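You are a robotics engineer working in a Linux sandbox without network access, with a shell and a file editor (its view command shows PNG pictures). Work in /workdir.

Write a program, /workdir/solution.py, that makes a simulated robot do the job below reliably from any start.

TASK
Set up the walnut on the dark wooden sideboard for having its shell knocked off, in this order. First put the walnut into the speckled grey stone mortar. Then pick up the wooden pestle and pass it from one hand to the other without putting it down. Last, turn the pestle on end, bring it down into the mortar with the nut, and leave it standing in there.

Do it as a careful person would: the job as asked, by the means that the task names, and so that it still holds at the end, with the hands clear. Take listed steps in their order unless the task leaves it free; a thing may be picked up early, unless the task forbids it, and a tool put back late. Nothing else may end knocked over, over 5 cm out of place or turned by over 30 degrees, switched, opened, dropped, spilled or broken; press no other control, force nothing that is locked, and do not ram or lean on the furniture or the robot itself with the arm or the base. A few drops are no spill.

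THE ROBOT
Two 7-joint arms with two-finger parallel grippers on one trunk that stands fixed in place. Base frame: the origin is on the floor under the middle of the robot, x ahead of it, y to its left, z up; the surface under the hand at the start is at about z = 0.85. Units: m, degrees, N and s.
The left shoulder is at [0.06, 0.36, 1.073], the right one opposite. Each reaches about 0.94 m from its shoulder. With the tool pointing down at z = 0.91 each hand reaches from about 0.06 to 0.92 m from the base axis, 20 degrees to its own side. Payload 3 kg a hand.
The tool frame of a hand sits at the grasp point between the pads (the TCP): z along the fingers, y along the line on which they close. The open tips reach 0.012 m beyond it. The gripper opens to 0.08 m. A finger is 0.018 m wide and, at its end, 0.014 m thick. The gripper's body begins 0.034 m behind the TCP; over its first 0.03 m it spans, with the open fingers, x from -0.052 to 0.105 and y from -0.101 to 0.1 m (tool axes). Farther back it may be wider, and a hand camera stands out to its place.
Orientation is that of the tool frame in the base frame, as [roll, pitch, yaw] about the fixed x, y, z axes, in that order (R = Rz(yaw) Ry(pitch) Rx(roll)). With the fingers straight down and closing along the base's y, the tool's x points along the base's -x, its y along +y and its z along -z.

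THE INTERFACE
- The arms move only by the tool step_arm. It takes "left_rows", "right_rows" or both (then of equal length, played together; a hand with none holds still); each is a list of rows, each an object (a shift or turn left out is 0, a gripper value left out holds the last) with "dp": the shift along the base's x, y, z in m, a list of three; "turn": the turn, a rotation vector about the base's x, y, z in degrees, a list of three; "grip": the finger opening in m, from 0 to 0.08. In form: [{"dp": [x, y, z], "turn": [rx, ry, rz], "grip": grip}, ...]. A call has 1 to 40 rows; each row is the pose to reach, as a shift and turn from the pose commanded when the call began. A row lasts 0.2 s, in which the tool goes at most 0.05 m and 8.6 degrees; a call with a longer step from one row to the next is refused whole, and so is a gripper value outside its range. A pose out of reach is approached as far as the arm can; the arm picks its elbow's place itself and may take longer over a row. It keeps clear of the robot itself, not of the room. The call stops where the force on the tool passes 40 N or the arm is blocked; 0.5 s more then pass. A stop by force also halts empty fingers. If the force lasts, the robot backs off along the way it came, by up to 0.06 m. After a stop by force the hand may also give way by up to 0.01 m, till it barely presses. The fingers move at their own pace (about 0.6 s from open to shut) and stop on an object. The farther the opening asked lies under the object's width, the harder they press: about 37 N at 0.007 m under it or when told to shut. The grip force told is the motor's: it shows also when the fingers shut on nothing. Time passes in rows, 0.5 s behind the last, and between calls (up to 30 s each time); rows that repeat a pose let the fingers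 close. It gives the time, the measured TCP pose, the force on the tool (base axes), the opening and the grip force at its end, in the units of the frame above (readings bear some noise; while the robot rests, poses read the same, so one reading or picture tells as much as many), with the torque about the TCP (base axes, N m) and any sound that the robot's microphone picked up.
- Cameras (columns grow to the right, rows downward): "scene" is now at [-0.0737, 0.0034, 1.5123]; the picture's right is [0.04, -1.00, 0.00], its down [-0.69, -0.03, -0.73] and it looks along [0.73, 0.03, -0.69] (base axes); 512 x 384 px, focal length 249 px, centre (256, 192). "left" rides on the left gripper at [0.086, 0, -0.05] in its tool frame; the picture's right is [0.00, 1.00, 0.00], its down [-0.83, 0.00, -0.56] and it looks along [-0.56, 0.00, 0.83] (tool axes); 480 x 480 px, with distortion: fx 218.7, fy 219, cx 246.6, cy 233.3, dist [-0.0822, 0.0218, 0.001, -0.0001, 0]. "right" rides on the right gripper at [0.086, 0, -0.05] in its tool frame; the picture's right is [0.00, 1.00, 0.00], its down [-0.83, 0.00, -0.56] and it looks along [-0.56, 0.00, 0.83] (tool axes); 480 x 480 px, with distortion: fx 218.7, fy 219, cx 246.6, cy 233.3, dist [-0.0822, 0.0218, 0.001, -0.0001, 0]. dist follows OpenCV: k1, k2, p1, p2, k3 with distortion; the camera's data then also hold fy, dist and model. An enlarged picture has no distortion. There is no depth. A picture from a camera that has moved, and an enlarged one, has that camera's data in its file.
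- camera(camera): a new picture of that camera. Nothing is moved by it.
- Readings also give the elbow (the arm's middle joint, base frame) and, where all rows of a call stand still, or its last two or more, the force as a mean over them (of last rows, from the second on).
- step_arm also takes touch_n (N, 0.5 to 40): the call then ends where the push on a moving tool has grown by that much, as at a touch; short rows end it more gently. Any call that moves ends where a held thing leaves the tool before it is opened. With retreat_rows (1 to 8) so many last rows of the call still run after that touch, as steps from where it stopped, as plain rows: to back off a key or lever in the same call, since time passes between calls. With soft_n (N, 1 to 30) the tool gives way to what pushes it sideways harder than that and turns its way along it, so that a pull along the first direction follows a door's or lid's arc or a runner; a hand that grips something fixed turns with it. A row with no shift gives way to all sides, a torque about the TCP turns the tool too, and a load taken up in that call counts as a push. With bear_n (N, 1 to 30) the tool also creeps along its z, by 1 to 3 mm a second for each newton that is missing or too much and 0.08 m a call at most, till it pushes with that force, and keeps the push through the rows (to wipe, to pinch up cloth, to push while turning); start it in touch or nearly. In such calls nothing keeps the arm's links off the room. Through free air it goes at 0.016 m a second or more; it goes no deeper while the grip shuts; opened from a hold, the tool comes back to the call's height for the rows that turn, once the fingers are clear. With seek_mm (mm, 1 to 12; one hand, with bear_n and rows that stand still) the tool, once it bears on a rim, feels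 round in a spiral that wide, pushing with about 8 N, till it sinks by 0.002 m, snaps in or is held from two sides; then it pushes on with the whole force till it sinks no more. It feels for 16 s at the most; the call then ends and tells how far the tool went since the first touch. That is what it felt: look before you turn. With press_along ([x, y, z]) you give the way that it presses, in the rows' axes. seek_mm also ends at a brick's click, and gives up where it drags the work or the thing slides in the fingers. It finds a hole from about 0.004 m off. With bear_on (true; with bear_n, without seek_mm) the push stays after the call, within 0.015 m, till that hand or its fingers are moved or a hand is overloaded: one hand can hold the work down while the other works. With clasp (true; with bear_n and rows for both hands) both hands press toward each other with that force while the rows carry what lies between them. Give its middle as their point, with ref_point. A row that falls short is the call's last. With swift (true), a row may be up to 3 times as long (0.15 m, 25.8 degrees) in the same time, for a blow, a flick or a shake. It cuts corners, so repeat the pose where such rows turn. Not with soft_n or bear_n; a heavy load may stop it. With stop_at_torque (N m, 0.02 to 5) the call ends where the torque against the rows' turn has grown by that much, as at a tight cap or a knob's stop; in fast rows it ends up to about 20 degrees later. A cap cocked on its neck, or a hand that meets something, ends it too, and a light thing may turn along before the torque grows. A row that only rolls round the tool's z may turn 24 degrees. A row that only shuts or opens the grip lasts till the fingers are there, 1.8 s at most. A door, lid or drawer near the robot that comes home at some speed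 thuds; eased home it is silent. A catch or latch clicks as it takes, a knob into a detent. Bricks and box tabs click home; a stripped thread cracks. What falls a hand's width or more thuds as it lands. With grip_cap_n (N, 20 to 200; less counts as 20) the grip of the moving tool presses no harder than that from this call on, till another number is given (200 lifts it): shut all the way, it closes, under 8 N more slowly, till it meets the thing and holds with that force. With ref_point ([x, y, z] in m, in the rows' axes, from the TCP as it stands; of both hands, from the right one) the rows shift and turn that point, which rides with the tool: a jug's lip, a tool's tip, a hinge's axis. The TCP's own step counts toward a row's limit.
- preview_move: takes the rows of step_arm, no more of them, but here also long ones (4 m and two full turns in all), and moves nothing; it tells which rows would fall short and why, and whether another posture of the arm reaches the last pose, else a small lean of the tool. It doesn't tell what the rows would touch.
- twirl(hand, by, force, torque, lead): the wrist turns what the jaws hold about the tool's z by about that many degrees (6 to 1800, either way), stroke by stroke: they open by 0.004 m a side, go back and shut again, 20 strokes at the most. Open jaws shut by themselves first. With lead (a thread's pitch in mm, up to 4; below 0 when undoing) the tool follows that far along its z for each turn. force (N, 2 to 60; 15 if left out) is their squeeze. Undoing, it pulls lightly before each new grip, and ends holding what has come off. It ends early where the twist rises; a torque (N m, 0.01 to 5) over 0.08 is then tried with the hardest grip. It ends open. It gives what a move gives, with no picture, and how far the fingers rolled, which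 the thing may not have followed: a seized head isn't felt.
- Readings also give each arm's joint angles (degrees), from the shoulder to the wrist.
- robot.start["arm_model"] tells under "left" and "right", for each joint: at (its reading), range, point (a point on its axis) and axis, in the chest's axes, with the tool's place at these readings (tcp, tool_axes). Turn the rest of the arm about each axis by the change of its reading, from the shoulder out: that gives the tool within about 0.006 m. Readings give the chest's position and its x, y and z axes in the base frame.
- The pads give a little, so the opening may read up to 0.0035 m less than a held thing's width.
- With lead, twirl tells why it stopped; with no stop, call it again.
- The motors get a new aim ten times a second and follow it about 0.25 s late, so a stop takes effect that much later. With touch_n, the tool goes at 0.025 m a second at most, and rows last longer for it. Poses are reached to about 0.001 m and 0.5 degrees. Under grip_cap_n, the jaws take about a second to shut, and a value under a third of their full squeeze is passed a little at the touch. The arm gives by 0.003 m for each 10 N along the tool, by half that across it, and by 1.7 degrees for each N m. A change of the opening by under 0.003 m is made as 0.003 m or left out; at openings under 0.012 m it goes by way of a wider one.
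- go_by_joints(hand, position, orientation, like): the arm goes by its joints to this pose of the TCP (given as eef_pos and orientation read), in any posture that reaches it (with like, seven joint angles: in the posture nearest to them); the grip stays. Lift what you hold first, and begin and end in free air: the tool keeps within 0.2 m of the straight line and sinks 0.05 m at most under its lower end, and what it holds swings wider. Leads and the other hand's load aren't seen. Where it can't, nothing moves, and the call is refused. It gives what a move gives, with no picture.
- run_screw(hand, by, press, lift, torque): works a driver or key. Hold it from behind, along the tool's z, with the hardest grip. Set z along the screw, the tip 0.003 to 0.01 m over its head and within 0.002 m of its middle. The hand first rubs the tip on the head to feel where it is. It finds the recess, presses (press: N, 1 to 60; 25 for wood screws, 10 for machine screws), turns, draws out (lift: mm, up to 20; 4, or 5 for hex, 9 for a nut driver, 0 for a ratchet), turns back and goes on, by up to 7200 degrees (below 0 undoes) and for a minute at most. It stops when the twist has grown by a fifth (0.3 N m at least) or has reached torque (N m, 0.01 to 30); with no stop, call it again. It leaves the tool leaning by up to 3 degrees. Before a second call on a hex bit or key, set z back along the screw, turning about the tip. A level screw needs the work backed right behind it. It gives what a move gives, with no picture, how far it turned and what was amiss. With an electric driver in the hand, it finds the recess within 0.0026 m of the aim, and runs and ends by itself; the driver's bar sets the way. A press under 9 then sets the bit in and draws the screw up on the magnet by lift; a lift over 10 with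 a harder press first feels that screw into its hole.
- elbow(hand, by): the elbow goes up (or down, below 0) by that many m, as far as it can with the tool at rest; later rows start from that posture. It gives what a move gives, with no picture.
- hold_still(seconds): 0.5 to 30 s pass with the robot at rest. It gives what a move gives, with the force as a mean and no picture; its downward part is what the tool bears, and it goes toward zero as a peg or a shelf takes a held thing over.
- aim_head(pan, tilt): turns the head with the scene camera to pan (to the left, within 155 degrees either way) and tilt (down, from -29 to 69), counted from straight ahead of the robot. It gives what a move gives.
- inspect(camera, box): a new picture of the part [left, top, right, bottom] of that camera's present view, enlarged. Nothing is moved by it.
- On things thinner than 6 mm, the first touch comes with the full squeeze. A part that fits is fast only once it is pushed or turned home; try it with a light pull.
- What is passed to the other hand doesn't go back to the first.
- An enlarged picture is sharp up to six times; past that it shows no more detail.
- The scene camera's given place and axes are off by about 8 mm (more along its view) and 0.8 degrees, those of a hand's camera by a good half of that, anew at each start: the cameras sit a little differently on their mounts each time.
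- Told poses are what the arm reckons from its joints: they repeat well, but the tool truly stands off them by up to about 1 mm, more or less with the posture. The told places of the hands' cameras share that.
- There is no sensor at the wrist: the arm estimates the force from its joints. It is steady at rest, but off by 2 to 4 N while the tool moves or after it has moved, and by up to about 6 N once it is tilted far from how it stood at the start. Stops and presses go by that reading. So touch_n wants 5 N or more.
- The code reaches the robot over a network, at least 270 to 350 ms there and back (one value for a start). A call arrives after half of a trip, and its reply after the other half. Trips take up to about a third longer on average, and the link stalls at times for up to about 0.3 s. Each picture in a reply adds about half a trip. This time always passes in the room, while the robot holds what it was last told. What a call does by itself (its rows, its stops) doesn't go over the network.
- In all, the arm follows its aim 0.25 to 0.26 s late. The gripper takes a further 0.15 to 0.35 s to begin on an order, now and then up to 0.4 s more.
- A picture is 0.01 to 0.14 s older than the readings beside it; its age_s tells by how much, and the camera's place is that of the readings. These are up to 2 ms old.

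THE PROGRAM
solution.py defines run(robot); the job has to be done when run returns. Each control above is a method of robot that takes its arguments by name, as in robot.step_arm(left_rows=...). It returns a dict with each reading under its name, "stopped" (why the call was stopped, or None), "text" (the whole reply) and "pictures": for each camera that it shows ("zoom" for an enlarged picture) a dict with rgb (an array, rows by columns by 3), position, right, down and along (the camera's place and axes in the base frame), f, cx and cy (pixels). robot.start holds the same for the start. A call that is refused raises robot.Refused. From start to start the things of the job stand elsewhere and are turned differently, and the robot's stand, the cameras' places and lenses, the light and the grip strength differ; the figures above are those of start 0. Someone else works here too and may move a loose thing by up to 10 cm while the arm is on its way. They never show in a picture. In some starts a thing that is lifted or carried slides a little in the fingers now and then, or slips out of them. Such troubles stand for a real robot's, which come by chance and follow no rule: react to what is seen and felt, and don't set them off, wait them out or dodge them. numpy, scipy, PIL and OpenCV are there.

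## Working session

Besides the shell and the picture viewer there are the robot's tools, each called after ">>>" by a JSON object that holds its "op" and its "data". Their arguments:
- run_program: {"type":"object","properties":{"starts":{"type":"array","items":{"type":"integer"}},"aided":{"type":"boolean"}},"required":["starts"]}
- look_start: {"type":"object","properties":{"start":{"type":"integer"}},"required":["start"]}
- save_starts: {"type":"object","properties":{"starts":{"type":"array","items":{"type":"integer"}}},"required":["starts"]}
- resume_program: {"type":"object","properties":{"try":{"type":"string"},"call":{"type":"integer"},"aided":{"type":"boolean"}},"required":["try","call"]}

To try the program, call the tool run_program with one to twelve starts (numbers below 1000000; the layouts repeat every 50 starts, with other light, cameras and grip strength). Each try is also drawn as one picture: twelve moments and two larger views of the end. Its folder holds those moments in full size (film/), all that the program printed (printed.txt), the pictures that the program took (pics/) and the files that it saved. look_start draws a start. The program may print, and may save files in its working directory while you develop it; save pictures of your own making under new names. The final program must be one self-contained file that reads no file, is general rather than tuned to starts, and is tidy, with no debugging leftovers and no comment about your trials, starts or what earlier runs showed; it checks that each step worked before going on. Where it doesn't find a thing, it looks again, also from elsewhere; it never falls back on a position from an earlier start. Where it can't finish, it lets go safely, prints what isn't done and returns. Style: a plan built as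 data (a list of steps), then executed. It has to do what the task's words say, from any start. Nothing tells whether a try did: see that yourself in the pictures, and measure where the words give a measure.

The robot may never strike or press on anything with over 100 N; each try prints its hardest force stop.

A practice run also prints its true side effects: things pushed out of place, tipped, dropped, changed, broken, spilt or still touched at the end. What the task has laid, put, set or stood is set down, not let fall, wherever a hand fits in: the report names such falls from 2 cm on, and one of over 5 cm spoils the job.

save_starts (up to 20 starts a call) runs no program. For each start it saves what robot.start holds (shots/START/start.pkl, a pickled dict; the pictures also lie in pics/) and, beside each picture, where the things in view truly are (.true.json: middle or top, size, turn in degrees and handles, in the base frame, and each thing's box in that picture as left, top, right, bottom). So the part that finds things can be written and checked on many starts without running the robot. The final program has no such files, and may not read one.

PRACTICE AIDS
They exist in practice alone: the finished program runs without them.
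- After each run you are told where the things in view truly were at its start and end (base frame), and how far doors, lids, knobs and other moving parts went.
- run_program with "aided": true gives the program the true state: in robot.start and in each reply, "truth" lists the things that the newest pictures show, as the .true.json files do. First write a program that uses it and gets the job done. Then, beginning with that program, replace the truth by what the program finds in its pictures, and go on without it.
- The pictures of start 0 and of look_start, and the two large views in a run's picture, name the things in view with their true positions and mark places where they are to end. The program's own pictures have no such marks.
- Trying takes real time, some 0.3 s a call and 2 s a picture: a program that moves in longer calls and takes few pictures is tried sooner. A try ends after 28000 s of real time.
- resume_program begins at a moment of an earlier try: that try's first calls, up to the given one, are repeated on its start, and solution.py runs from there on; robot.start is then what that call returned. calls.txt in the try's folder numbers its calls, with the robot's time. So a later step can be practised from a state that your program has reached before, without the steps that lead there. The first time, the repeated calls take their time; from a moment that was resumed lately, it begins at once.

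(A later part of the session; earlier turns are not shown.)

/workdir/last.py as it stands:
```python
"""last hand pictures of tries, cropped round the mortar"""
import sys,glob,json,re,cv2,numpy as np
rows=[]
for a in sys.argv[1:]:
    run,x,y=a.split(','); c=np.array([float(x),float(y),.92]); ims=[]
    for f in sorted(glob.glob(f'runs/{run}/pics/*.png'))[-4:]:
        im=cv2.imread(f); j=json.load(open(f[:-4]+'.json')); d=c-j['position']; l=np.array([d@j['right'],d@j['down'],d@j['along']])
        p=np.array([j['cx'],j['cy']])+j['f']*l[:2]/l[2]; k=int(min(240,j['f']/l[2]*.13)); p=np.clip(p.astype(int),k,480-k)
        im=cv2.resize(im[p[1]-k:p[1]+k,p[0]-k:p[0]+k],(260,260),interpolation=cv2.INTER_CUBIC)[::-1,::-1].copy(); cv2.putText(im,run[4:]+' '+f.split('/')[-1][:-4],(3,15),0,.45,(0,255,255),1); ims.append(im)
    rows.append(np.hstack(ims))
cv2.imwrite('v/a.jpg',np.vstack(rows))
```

>>> {"op": "run_program", "data": {"starts": [130,131,132,133,134,136,138,139,146,167], "aided": false}}

```text
start 130: the program ran to its end; ended at 125 s after 53 calls; force stops 0; side effects: none; picture: runs/037_start130/film.png
truly, at the start (base frame, m): walnut middle [0.448, -0.272, 0.865], turned 50.0 degrees; mortar middle [0.721, -0.024, 0.895], turned -65.0 degrees; boxwood pestle middle [0.432, 0.247, 0.866], turned 158.0 degrees; tone arm middle [0.512, 0.434, 0.969], turned to 0.0 degrees (shut 0.0, open 48.0); felt polishing block middle [0.412, -0.17, 0.872], turned -87.0 degrees; record player plug middle [0.803, 0.349, 0.97], turned -87.0 degrees; beeswax tin middle [0.415, -0.05, 0.865], turned -87.0 degrees; record player cord middle [0.761, 0.414, 0.87]
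truly, at the end (base frame, m): walnut middle [0.739, -0.024, 0.889], turned -23.0 degrees; mortar middle [0.721, -0.024, 0.895], turned -65.0 degrees; boxwood pestle middle [0.704, -0.02, 0.948], turned 160.0 degrees; mortar top [0.721, -0.024, 0.874], turned -65.0 degrees; tone arm middle [0.512, 0.434, 0.969], turned to 0.0 degrees (shut 0.0, open 48.0); record platter middle [0.495, 0.636, 0.945], turned to -0.0 degrees (shut 0.0, open 360.0); record player middle [0.498, 0.591, 0.904], turned -87.0 degrees; record player knob middle [0.327, 0.431, 0.896], turned to 0.0 degrees (shut 0.0, open 90.0); felt polishing block middle [0.412, -0.17, 0.872], turned -87.0 degrees; record player plug middle [0.803, 0.349, 0.97], turned -87.0 degrees
truly, parts that move: tone arm turns from 0 (shut) to 48 (open) degrees: 0 at the start, 0 to 0 on the way, 0 at the end; record player knob turns from 0 (shut) to 90 (open) degrees: 0 at the start, 0 to 0 on the way, 0 at the end; record platter turns from 0 (shut) to 360 (open) degrees: -0 at the start, -0 to -0 on the way, -0 at the end; right sideboard drawer slides from 0 (shut) to 316 (open) mm: 0 at the start, 0 to 0 on the way, 0 at the end; middle sideboard drawer slides from 0 (shut) to 316 (open) mm: 0 at the start, 0 to 0 on the way, 0 at the end; left sideboard drawer slides from 0 (shut) to 316 (open) mm: -0 at the start, -0 to -0 on the way, -0 at the end
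Done: the walnut is in the mortar, and the pestle has changed hands and stands in it.

start 131: the program ran to its end; ended at 177 s after 66 calls; force stops 0; side effects: none; picture: runs/037_start131/film.png
truly, at the start (base frame, m): walnut middle [0.756, -0.113, 0.865], turned 9.0 degrees; mortar middle [0.559, 0.098, 0.895], turned -170.0 degrees; boxwood pestle middle [0.638, 0.252, 0.866], turned 152.0 degrees; mortar top [0.559, 0.098, 0.874], turned -170.0 degrees; tone arm middle [0.553, 0.428, 0.969], turned to 0.0 degrees (shut 0.0, open 48.0); record player knob middle [0.368, 0.424, 0.896], turned to 0.0 degrees (shut 0.0, open 90.0); record platter middle [0.535, 0.63, 0.945], turned to -0.0 degrees (shut 0.0, open 360.0); coffee bowl middle [0.773, -0.141, 1.585], turned -86.0 degrees; record player middle [0.538, 0.585, 0.904], turned -86.0 degrees; felt polishing block middle [0.585, -0.203, 0.872], turned -86.0 degrees; record player plug middle [0.845, 0.344, 0.97], turned -86.0 degrees; beeswax tin middle [0.588, -0.083, 0.865], turned -86.0 degrees; coffee bowl middle [0.762, 0.028, 1.585], turned -86.0 degrees; coffee bowl middle [0.741, 0.368, 1.585], turned -86.0 degrees; record player cord middle [0.801, 0.409, 0.87]
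truly, at the end (base frame, m): walnut middle [0.578, 0.098, 0.889], turned 20.0 degrees; mortar middle [0.56, 0.098, 0.895], turned -170.0 degrees; boxwood pestle middle [0.543, 0.095, 0.948], turned 30.0 degrees; tone arm middle [0.553, 0.428, 0.969], turned to 0.0 degrees (shut 0.0, open 48.0); record platter middle [0.535, 0.63, 0.945], turned to -0.0 degrees (shut 0.0, open 360.0); record player knob middle [0.368, 0.424, 0.896], turned to 0.0 degrees (shut 0.0, open 90.0); record player middle [0.538, 0.585, 0.904], turned -86.0 degrees
truly, parts that move: tone arm turns from 0 (shut) to 48 (open) degrees: 0 at the start, 0 to 0 on the way, 0 at the end; record player knob turns from 0 (shut) to 90 (open) degrees: 0 at the start, 0 to 0 on the way, 0 at the end; record platter turns from 0 (shut) to 360 (open) degrees: -0 at the start, -0 to -0 on the way, -0 at the end; right sideboard drawer slides from 0 (shut) to 316 (open) mm: 0 at the start, 0 to 0 on the way, 0 at the end; middle sideboard drawer slides from 0 (shut) to 316 (open) mm: 0 at the start, 0 to 0 on the way, 0 at the end; left sideboard drawer slides from 0 (shut) to 316 (open) mm: -0 at the start, -0 to -0 on the way, -0 at the end
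Done: the walnut is in the mortar, and the pestle has changed hands and stands in it.

start 132: the program ran to its end; ended at 127 s after 51 calls; force stops 0; side effects: none; picture: runs/037_start132/film.png
truly, at the start (base frame, m): walnut middle [0.653, -0.152, 0.865], turned -48.0 degrees; mortar middle [0.771, 0.02, 0.895], turned 76.0 degrees; boxwood pestle middle [0.511, 0.169, 0.866], turned 145.0 degrees; felt polishing block middle [0.471, -0.234, 0.872], turned -96.0 degrees; tone arm middle [0.586, 0.39, 0.969], turned to 0.0 degrees (shut 0.0, open 48.0); beeswax tin middle [0.493, -0.115, 0.865], turned -96.0 degrees; record player plug middle [0.86, 0.258, 0.97], turned -96.0 degrees; record player knob middle [0.403, 0.417, 0.896], turned to 0.0 degrees (shut 0.0, open 90.0); record player cord middle [0.828, 0.33, 0.87]; middle sideboard drawer middle [0.556, 0.24, 0.722], slid to 0.0 (shut 0.0, open 0.316); right sideboard drawer middle [0.518, -0.118, 0.722], slid to 0.0 (shut 0.0, open 0.316)
truly, at the end (base frame, m): walnut middle [0.789, 0.02, 0.889], turned 19.0 degrees; mortar middle [0.771, 0.02, 0.895], turned 76.0 degrees; boxwood pestle middle [0.753, 0.023, 0.948], turned -85.0 degrees; mortar top [0.771, 0.02, 0.874], turned 76.0 degrees; record player knob middle [0.403, 0.417, 0.896], turned to 0.0 degrees (shut 0.0, open 90.0); tone arm middle [0.586, 0.39, 0.969], turned to 0.0 degrees (shut 0.0, open 48.0); record platter middle [0.602, 0.592, 0.945], turned to -0.0 degrees (shut 0.0, open 360.0); record player middle [0.598, 0.547, 0.904], turned -96.0 degrees; felt polishing block middle [0.471, -0.234, 0.872], turned -96.0 degrees
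truly, parts that move: tone arm turns from 0 (shut) to 48 (open) degrees: 0 at the start, 0 to 0 on the way, 0 at the end; record player knob turns from 0 (shut) to 90 (open) degrees: 0 at the start, 0 to 0 on the way, 0 at the end; middle sideboard drawer slides from 0 (shut) to 316 (open) mm: 0 at the start, 0 to 0 on the way, 0 at the end; right sideboard drawer slides from 0 (shut) to 316 (open) mm: 0 at the start, 0 to 0 on the way, 0 at the end; record platter turns from 0 (shut) to 360 (open) degrees: -0 at the start, -0 to -0 on the way, -0 at the end; left sideboard drawer slides from 0 (shut) to 316 (open) mm: -0 at the start, -0 to -0 on the way, -0 at the end
Done: the walnut is in the mortar, and the pestle has changed hands and stands in it.

start 133: the program ran to its end; ended at 135 s after 55 calls; force stops 0; side effects: none; picture: runs/037_start133/film.png
truly, at the start (base frame, m): walnut middle [0.669, -0.122, 0.865], turned 116.0 degrees; mortar middle [0.75, 0.024, 0.895], turned -71.0 degrees; boxwood pestle middle [0.417, 0.298, 0.866], turned 48.0 degrees; mortar top [0.75, 0.024, 0.874], turned -71.0 degrees; tone arm middle [0.56, 0.489, 0.969], turned to 0.0 degrees (shut 0.0, open 48.0); record player plug middle [0.853, 0.41, 0.97], turned -85.0 degrees; felt polishing block middle [0.472, -0.119, 0.872], turned -85.0 degrees; beeswax tin middle [0.472, 0.002, 0.865], turned -85.0 degrees; record player knob middle [0.375, 0.483, 0.896], turned to 0.0 degrees (shut 0.0, open 90.0)
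truly, at the end (base frame, m): walnut middle [0.768, 0.024, 0.889], turned 107.0 degrees; mortar middle [0.75, 0.024, 0.895], turned -71.0 degrees; boxwood pestle middle [0.733, 0.025, 0.948], turned 155.0 degrees; mortar top [0.75, 0.024, 0.874], turned -71.0 degrees; tone arm middle [0.56, 0.489, 0.969], turned to 0.0 degrees (shut 0.0, open 48.0); record player knob middle [0.375, 0.483, 0.896], turned to 0.0 degrees (shut 0.0, open 90.0); record platter middle [0.538, 0.691, 0.945], turned to -0.0 degrees (shut 0.0, open 360.0); record player middle [0.542, 0.646, 0.904], turned -85.0 degrees
truly, parts that move: tone arm turns from 0 (shut) to 48 (open) degrees: 0 at the start, 0 to 0 on the way, 0 at the end; record player knob turns from 0 (shut) to 90 (open) degrees: 0 at the start, 0 to 0 on the way, 0 at the end; right sideboard drawer slides from 0 (shut) to 316 (open) mm: 0 at the start, 0 to 0 on the way, 0 at the end; middle sideboard drawer slides from 0 (shut) to 316 (open) mm: 0 at the start, 0 to 0 on the way, 0 at the end; record platter turns from 0 (shut) to 360 (open) degrees: -0 at the start, -0 to -0 on the way, -0 at the end; left sideboard drawer slides from 0 (shut) to 316 (open) mm: -0 at the start, -0 to -0 on the way, -0 at the end
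Done: the walnut is in the mortar, and the pestle has changed hands and stands in it.

start 134: the program ran to its end; ended at 132 s after 53 calls; force stops 0; side effects: none; picture: runs/037_start134/film.png
truly, at the start (base frame, m): walnut middle [0.736, -0.013, 0.865], turned -62.0 degrees; mortar middle [0.786, 0.219, 0.895], turned 72.0 degrees; boxwood pestle middle [0.523, 0.113, 0.866], turned -118.0 degrees; tone arm middle [0.555, 0.436, 0.969], turned to 0.0 degrees (shut 0.0, open 48.0); record player plug middle [0.85, 0.365, 0.97], turned -84.0 degrees; beeswax tin middle [0.614, -0.072, 0.865], turned -84.0 degrees; record player knob middle [0.37, 0.425, 0.896], turned to 0.0 degrees (shut 0.0, open 90.0); felt polishing block middle [0.617, -0.193, 0.872], turned -84.0 degrees; record player middle [0.533, 0.593, 0.904], turned -84.0 degrees; record platter middle [0.528, 0.638, 0.945], turned to -0.0 degrees (shut 0.0, open 360.0); record player cord middle [0.804, 0.429, 0.87]; middle sideboard drawer middle [0.556, 0.284, 0.722], slid to 0.0 (shut 0.0, open 0.316)
truly, at the end (base frame, m): mortar middle [0.786, 0.219, 0.895], turned 72.0 degrees; boxwood pestle middle [0.769, 0.216, 0.948], turned -78.0 degrees; tone arm middle [0.555, 0.436, 0.969], turned to 0.0 degrees (shut 0.0, open 48.0); record platter middle [0.528, 0.638, 0.945], turned to -0.0 degrees (shut 0.0, open 360.0); record player knob middle [0.37, 0.425, 0.896], turned to 0.0 degrees (shut 0.0, open 90.0); record player middle [0.533, 0.593, 0.904], turned -84.0 degrees
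truly, parts that move: tone arm turns from 0 (shut) to 48 (open) degrees: 0 at the start, 0 to 0 on the way, 0 at the end; record player knob turns from 0 (shut) to 90 (open) degrees: 0 at the start, 0 to 0 on the way, 0 at the end; record platter turns from 0 (shut) to 360 (open) degrees: -0 at the start, -0 to -0 on the way, -0 at the end; middle sideboard drawer slides from 0 (shut) to 316 (open) mm: 0 at the start, 0 to 0 on the way, 0 at the end; right sideboard drawer slides from 0 (shut) to 316 (open) mm: 0 at the start, 0 to 0 on the way, 0 at the end
Done: the walnut is in the mortar, and the pestle has changed hands and stands in it.

start 136: the program ran to its end; ended at 141 s after 61 calls; force stops 0; side effects: none; picture: runs/037_start136/film.png
truly, at the start (base frame, m): walnut middle [0.547, -0.191, 0.865], turned 166.0 degrees; mortar middle [0.721, -0.02, 0.895], turned -109.0 degrees; boxwood pestle middle [0.667, 0.234, 0.866], turned 113.0 degrees; felt polishing block middle [0.438, -0.203, 0.872], turned -87.0 degrees; beeswax tin middle [0.442, -0.083, 0.865], turned -87.0 degrees; tone arm middle [0.54, 0.492, 0.969], turned to 0.0 degrees (shut 0.0, open 48.0); record player plug middle [0.831, 0.403, 0.97], turned -87.0 degrees
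truly, at the end (base frame, m): walnut middle [0.738, -0.02, 0.889], turned 157.0 degrees; mortar middle [0.722, -0.02, 0.895], turned -109.0 degrees; boxwood pestle middle [0.704, -0.019, 0.948], turned 12.0 degrees; mortar top [0.722, -0.02, 0.874], turned -109.0 degrees; tone arm middle [0.54, 0.492, 0.969], turned to 0.0 degrees (shut 0.0, open 48.0); record player knob middle [0.356, 0.491, 0.896], turned to 0.0 degrees (shut 0.0, open 90.0); record platter middle [0.526, 0.694, 0.945], turned to -0.0 degrees (shut 0.0, open 360.0); record player middle [0.528, 0.649, 0.904], turned -87.0 degrees; felt polishing block middle [0.438, -0.203, 0.872], turned -87.0 degrees
truly, parts that move: tone arm turns from 0 (shut) to 48 (open) degrees: 0 at the start, 0 to 0 on the way, 0 at the end; record player knob turns from 0 (shut) to 90 (open) degrees: 0 at the start, 0 to 0 on the way, 0 at the end; record platter turns from 0 (shut) to 360 (open) degrees: -0 at the start, -0 to -0 on the way, -0 at the end; right sideboard drawer slides from 0 (shut) to 316 (open) mm: 0 at the start, 0 to 0 on the way, 0 at the end; middle sideboard drawer slides from 0 (shut) to 316 (open) mm: 0 at the start, 0 to 0 on the way, 0 at the end
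Setback at 'grip the walnut': the walnut is no longer where it was.
Done: the walnut is in the mortar, and the pestle has changed hands and stands in it.

start 138: the program ran to its end; ended at 142 s after 55 calls; force stops 0; side effects: none; picture: runs/037_start138/film.png
truly, at the start (base frame, m): walnut middle [0.629, -0.257, 0.865], turned 92.0 degrees; mortar middle [0.705, -0.059, 0.895], turned -142.0 degrees; boxwood pestle middle [0.574, 0.218, 0.866], turned -21.0 degrees; mortar top [0.705, -0.059, 0.874], turned -142.0 degrees; tone arm middle [0.542, 0.379, 0.969], turned to 0.0 degrees (shut 0.0, open 48.0); record player knob middle [0.358, 0.388, 0.896], turned to 0.0 degrees (shut 0.0, open 90.0); record player plug middle [0.828, 0.275, 0.97], turned -90.0 degrees; felt polishing block middle [0.536, -0.253, 0.872], turned -90.0 degrees; beeswax tin middle [0.547, -0.133, 0.865], turned -90.0 degrees; record player middle [0.538, 0.537, 0.904], turned -90.0 degrees; record player cord middle [0.789, 0.343, 0.87]; record platter middle [0.538, 0.582, 0.945], turned to -0.0 degrees (shut 0.0, open 360.0); middle sideboard drawer middle [0.527, 0.227, 0.722], slid to 0.0 (shut 0.0, open 0.316)
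truly, at the end (base frame, m): walnut middle [0.725, -0.058, 0.889], turned 130.0 degrees; mortar middle [0.706, -0.059, 0.895], turned -142.0 degrees; boxwood pestle middle [0.689, -0.061, 0.948], turned 114.0 degrees; record platter middle [0.538, 0.582, 0.945], turned to -0.0 degrees (shut 0.0, open 360.0); tone arm middle [0.542, 0.379, 0.969], turned to 0.0 degrees (shut 0.0, open 48.0); record player middle [0.538, 0.537, 0.904], turned -90.0 degrees; record player knob middle [0.358, 0.388, 0.896], turned to 0.0 degrees (shut 0.0, open 90.0); felt polishing block middle [0.536, -0.253, 0.872], turned -90.0 degrees; left sideboard drawer middle [0.529, 0.587, 0.722], slid to -0.0 (shut 0.0, open 0.316)
truly, parts that move: tone arm turns from 0 (shut) to 48 (open) degrees: 0 at the start, 0 to 0 on the way, 0 at the end; record player knob turns from 0 (shut) to 90 (open) degrees: 0 at the start, 0 to 0 on the way, 0 at the end; record platter turns from 0 (shut) to 360 (open) degrees: -0 at the start, -0 to -0 on the way, -0 at the end; middle sideboard drawer slides from 0 (shut) to 316 (open) mm: 0 at the start, 0 to 0 on the way, 0 at the end; left sideboard drawer slides from 0 (shut) to 316 (open) mm: -0 at the start, -0 to -0 on the way, -0 at the end; right sideboard drawer slides from 0 (shut) to 316 (open) mm: 0 at the start, 0 to 0 on the way, 0 at the end
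Done: the walnut is in the mortar, and the pestle has changed hands and stands in it.

start 139: the program ran to its end; ended at 161 s after 64 calls; force stops 0; side effects: none; picture: runs/037_start139/film.png
truly, at the start (base frame, m): walnut middle [0.792, -0.068, 0.865], turned -61.0 degrees; mortar middle [0.73, 0.256, 0.895], turned -136.0 degrees; boxwood pestle middle [0.405, 0.197, 0.866], turned 140.0 degrees; tone arm middle [0.523, 0.494, 0.969], turned to 0.0 degrees (shut 0.0, open 48.0); record player knob middle [0.338, 0.484, 0.896], turned to 0.0 degrees (shut 0.0, open 90.0); felt polishing block middle [0.44, -0.077, 0.872], turned -85.0 degrees; beeswax tin middle [0.439, 0.044, 0.865], turned -85.0 degrees; record player plug middle [0.817, 0.418, 0.97], turned -85.0 degrees
truly, at the end (base frame, m): walnut middle [0.747, 0.257, 0.889], turned -38.0 degrees; mortar middle [0.73, 0.256, 0.895], turned -136.0 degrees; boxwood pestle middle [0.711, 0.256, 0.948], turned 57.0 degrees; tone arm middle [0.523, 0.494, 0.969], turned to 0.0 degrees (shut 0.0, open 48.0); record player knob middle [0.338, 0.484, 0.896], turned to 0.0 degrees (shut 0.0, open 90.0); record platter middle [0.499, 0.695, 0.945], turned to -0.0 degrees (shut 0.0, open 360.0); record player middle [0.503, 0.65, 0.904], turned -85.0 degrees; record player plug middle [0.817, 0.418, 0.97], turned -85.0 degrees
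truly, parts that move: tone arm turns from 0 (shut) to 48 (open) degrees: 0 at the start, 0 to 0 on the way, 0 at the end; record player knob turns from 0 (shut) to 90 (open) degrees: 0 at the start, 0 to 0 on the way, 0 at the end; right sideboard drawer slides from 0 (shut) to 316 (open) mm: 0 at the start, 0 to 0 on the way, 0 at the end; middle sideboard drawer slides from 0 (shut) to 316 (open) mm: 0 at the start, 0 to 0 on the way, 0 at the end; record platter turns from 0 (shut) to 360 (open) degrees: -0 at the start, -0 to -0 on the way, -0 at the end
Setback at 'lift the pestle and pass it to the other hand': the pestle has left the right hand.
Done: the walnut is in the mortar, and the pestle has changed hands and stands in it.

start 146: the program ran to its end; ended at 180 s after 73 calls; force stops 0; side effects: none; picture: runs/037_start146/film.png
truly, at the start (base frame, m): walnut middle [0.776, -0.23, 0.865], turned 120.0 degrees; mortar middle [0.645, -0.015, 0.895], turned -154.0 degrees; boxwood pestle middle [0.848, 0.01, 0.866], turned 98.0 degrees; mortar top [0.645, -0.015, 0.874], turned -154.0 degrees; tone arm middle [0.634, 0.333, 0.969], turned to 0.0 degrees (shut 0.0, open 48.0); felt polishing block middle [0.522, -0.293, 0.872], turned -94.0 degrees; record player plug middle [0.912, 0.21, 0.97], turned -94.0 degrees; record player knob middle [0.45, 0.354, 0.896], turned to 0.0 degrees (shut 0.0, open 90.0); beeswax tin middle [0.541, -0.174, 0.865], turned -94.0 degrees; coffee bowl middle [0.776, -0.261, 1.585], turned -94.0 degrees; record platter middle [0.643, 0.535, 0.945], turned to -0.0 degrees (shut 0.0, open 360.0); record player middle [0.64, 0.49, 0.904], turned -94.0 degrees; coffee bowl middle [0.812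, 0.248, 1.585], turned -94.0 degrees; coffee bowl middle [0.8, 0.078, 1.585], turned -94.0 degrees; record player cord middle [0.878, 0.281, 0.87]
truly, at the end (base frame, m): walnut middle [0.624, -0.017, 0.889], turned 119.0 degrees; mortar middle [0.606, -0.018, 0.895], turned -154.0 degrees; boxwood pestle middle [0.589, -0.019, 0.948], turned 4.0 degrees; mortar top [0.606, -0.018, 0.874], turned -154.0 degrees; record platter middle [0.643, 0.535, 0.945], turned to -0.0 degrees (shut 0.0, open 360.0); record player knob middle [0.45, 0.354, 0.896], turned to 0.0 degrees (shut 0.0, open 90.0); tone arm middle [0.634, 0.333, 0.969], turned to 0.0 degrees (shut 0.0, open 48.0); record player middle [0.64, 0.49, 0.904], turned -94.0 degrees; felt polishing block middle [0.522, -0.293, 0.872], turned -94.0 degrees
truly, parts that move: tone arm turns from 0 (shut) to 48 (open) degrees: 0 at the start, 0 to 0 on the way, 0 at the end; record player knob turns from 0 (shut) to 90 (open) degrees: 0 at the start, 0 to 0 on the way, 0 at the end; record platter turns from 0 (shut) to 360 (open) degrees: -0 at the start, -0 to -0 on the way, -0 at the end; right sideboard drawer slides from 0 (shut) to 316 (open) mm: 0 at the start, 0 to 0 on the way, 0 at the end; middle sideboard drawer slides from 0 (shut) to 316 (open) mm: 0 at the start, 0 to 0 on the way, 0 at the end; left sideboard drawer slides from 0 (shut) to 316 (open) mm: -0 at the start, -0 to -0 on the way, -0 at the end
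Done: the walnut is in the mortar, and the pestle has changed hands and stands in it.

start 167: the program ran to its end; ended at 236 s after 92 calls; force stops 0; side effects: none; picture: runs/037_start167/film.png
truly, at the start (base frame, m): walnut middle [0.737, -0.216, 0.865], turned -130.0 degrees; mortar middle [0.774, 0.007, 0.895], turned -34.0 degrees; boxwood pestle middle [0.589, -0.02, 0.866], turned 9.0 degrees; tone arm middle [0.59, 0.366, 0.969], turned to 0.0 degrees (shut 0.0, open 48.0); felt polishing block middle [0.536, -0.264, 0.872], turned -96.0 degrees; record player plug middle [0.865, 0.236, 0.97], turned -96.0 degrees; beeswax tin middle [0.558, -0.145, 0.865], turned -96.0 degrees; coffee bowl middle [0.766, 0.276, 1.585], turned -96.0 degrees; coffee bowl middle [0.749, 0.107, 1.585], turned -96.0 degrees; record player knob middle [0.407, 0.392, 0.896], turned to 0.0 degrees (shut 0.0, open 90.0); record player cord middle [0.833, 0.307, 0.87]; coffee bowl middle [0.715, -0.232, 1.585], turned -96.0 degrees; record platter middle [0.605, 0.568, 0.945], turned to -0.0 degrees (shut 0.0, open 360.0); record player middle [0.601, 0.524, 0.904], turned -96.0 degrees
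truly, at the end (base frame, m): walnut middle [0.785, 0.003, 0.89], turned -124.0 degrees; mortar middle [0.768, 0.007, 0.895], turned -37.0 degrees; boxwood pestle middle [0.75, 0.012, 0.948], turned 165.0 degrees; mortar top [0.768, 0.007, 0.874], turned -37.0 degrees; record platter middle [0.605, 0.568, 0.945], turned to -0.0 degrees (shut 0.0, open 360.0); record player knob middle [0.407, 0.392, 0.896], turned to 0.0 degrees (shut 0.0, open 90.0); tone arm middle [0.59, 0.366, 0.969], turned to 0.0 degrees (shut 0.0, open 48.0); record player middle [0.601, 0.524, 0.904], turned -96.0 degrees; felt polishing block middle [0.536, -0.264, 0.872], turned -96.0 degrees
truly, parts that move: tone arm turns from 0 (shut) to 48 (open) degrees: 0 at the start, 0 to 0 on the way, 0 at the end; record player knob turns from 0 (shut) to 90 (open) degrees: 0 at the start, 0 to 0 on the way, 0 at the end; record platter turns from 0 (shut) to 360 (open) degrees: -0 at the start, -0 to -0 on the way, -0 at the end; right sideboard drawer slides from 0 (shut) to 316 (open) mm: 0 at the start, 0 to 0 on the way, 0 at the end; middle sideboard drawer slides from 0 (shut) to 316 (open) mm: 0 at the start, 0 to 0 on the way, 0 at the end
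Setback at 'grip the walnut': the walnut is no longer where it was.
Setback at 'grip the walnut': the walnut is 1 cm from where it was.
Done: the walnut is in the mortar, and the pestle has changed hands and stands in it.
```

```bash
cd /workdir && python3 last.py 037_start134,0.786,0.219 && cut -c1-170 runs/037_start139/calls.txt | sed -n 22,64p
```

```text
22 50.8 s camera
23 55.9 s step_arm
24 61.2 s step_arm
25 61.5 s camera
26 66.3 s step_arm
27 66.6 s camera
28 70.2 s step_arm
29 72.0 s step_arm
30 77.2 s step_arm
31 78.5 s hold_still
32 81.7 s step_arm
33 82.0 s camera
34 87.2 s step_arm
35 87.4 s camera
36 92.1 s step_arm
37 92.4 s camera
38 95.9 s step_arm
39 98.0 s step_arm
40 105.0 s step_arm
41 109.7 s step_arm
42 110.0 s camera
43 110.5 s camera
44 115.5 s step_arm
45 117.6 s step_arm
46 119.0 s step_arm
47 120.7 s step_arm
48 123.3 s step_arm
49 128.6 s step_arm
50 128.8 s camera
51 129.3 s camera
52 132.9 s step_arm
53 136.7 s step_arm
54 138.1 s step_arm
55 139.9 s hold_still
56 141.3 s step_arm
57 143.1 s step_arm
58 145.4 s hold_still
59 145.7 s camera
60 146.2 s camera
61 152.4 s step_arm
62 155.1 s step_arm
63 159.7 s step_arm
64 161.0 s elbow
```

View /workdir/runs/037_start139/film.png

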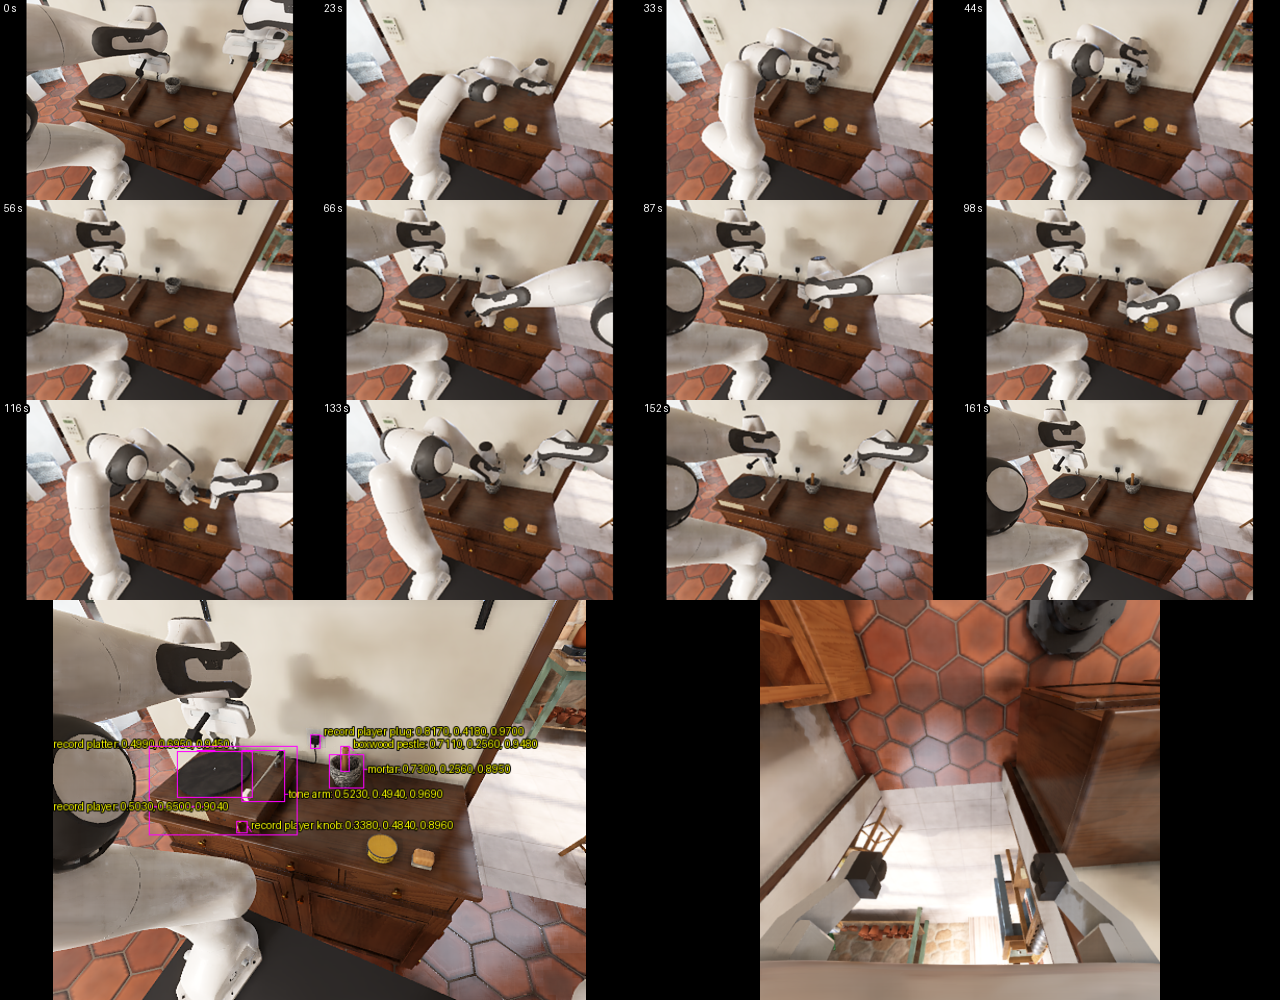

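View /workdir/v/a.jpg

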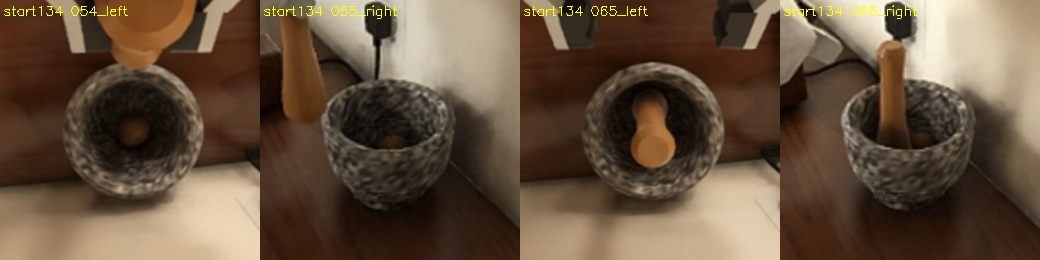

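```bash
cd /workdir && cat last.py; ls runs/037_start134/pics | grep png; cmp solution.py sol_036.py && echo same; grep -nE "open\(['\"]|pickle|imwrite|imread|truth|np\.load|np\.save" solution.py
```

```text
"""last hand pictures of tries, cropped round the mortar"""
import sys,glob,json,re,cv2,numpy as np
rows=[]
for a in sys.argv[1:]:
    run,x,y=a.split(','); c=np.array([float(x),float(y),.92]); ims=[]
    for f in sorted(glob.glob(f'runs/{run}/pics/*.png'))[-4:]:
        im=cv2.imread(f); j=json.load(open(f[:-4]+'.json')); d=c-j['position']; l=np.array([d@j['right'],d@j['down'],d@j['along']])
        p=np.array([j['cx'],j['cy']])+j['f']*l[:2]/l[2]; k=int(min(240,j['f']/l[2]*.13)); p=np.clip(p.astype(int),k,480-k)
        im=cv2.resize(im[p[1]-k:p[1]+k,p[0]-k:p[0]+k],(260,260),interpolation=cv2.INTER_CUBIC)[::-1,::-1].copy(); cv2.putText(im,run[4:]+' '+f.split('/')[-1][:-4],(3,15),0,.45,(0,255,255),1); ims.append(im)
    rows.append(np.hstack(ims))
cv2.imwrite('v/a.jpg',np.vstack(rows))
000_left.png
000_right.png
000_scene.png
002_right.png
004_left.png
009_left.png
012_left.png
017_left.png
028_left.png
032_right.png
035_right.png
043_right.png
044_left.png
054_left.png
055_right.png
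065_left.png
066_right.png
same
```

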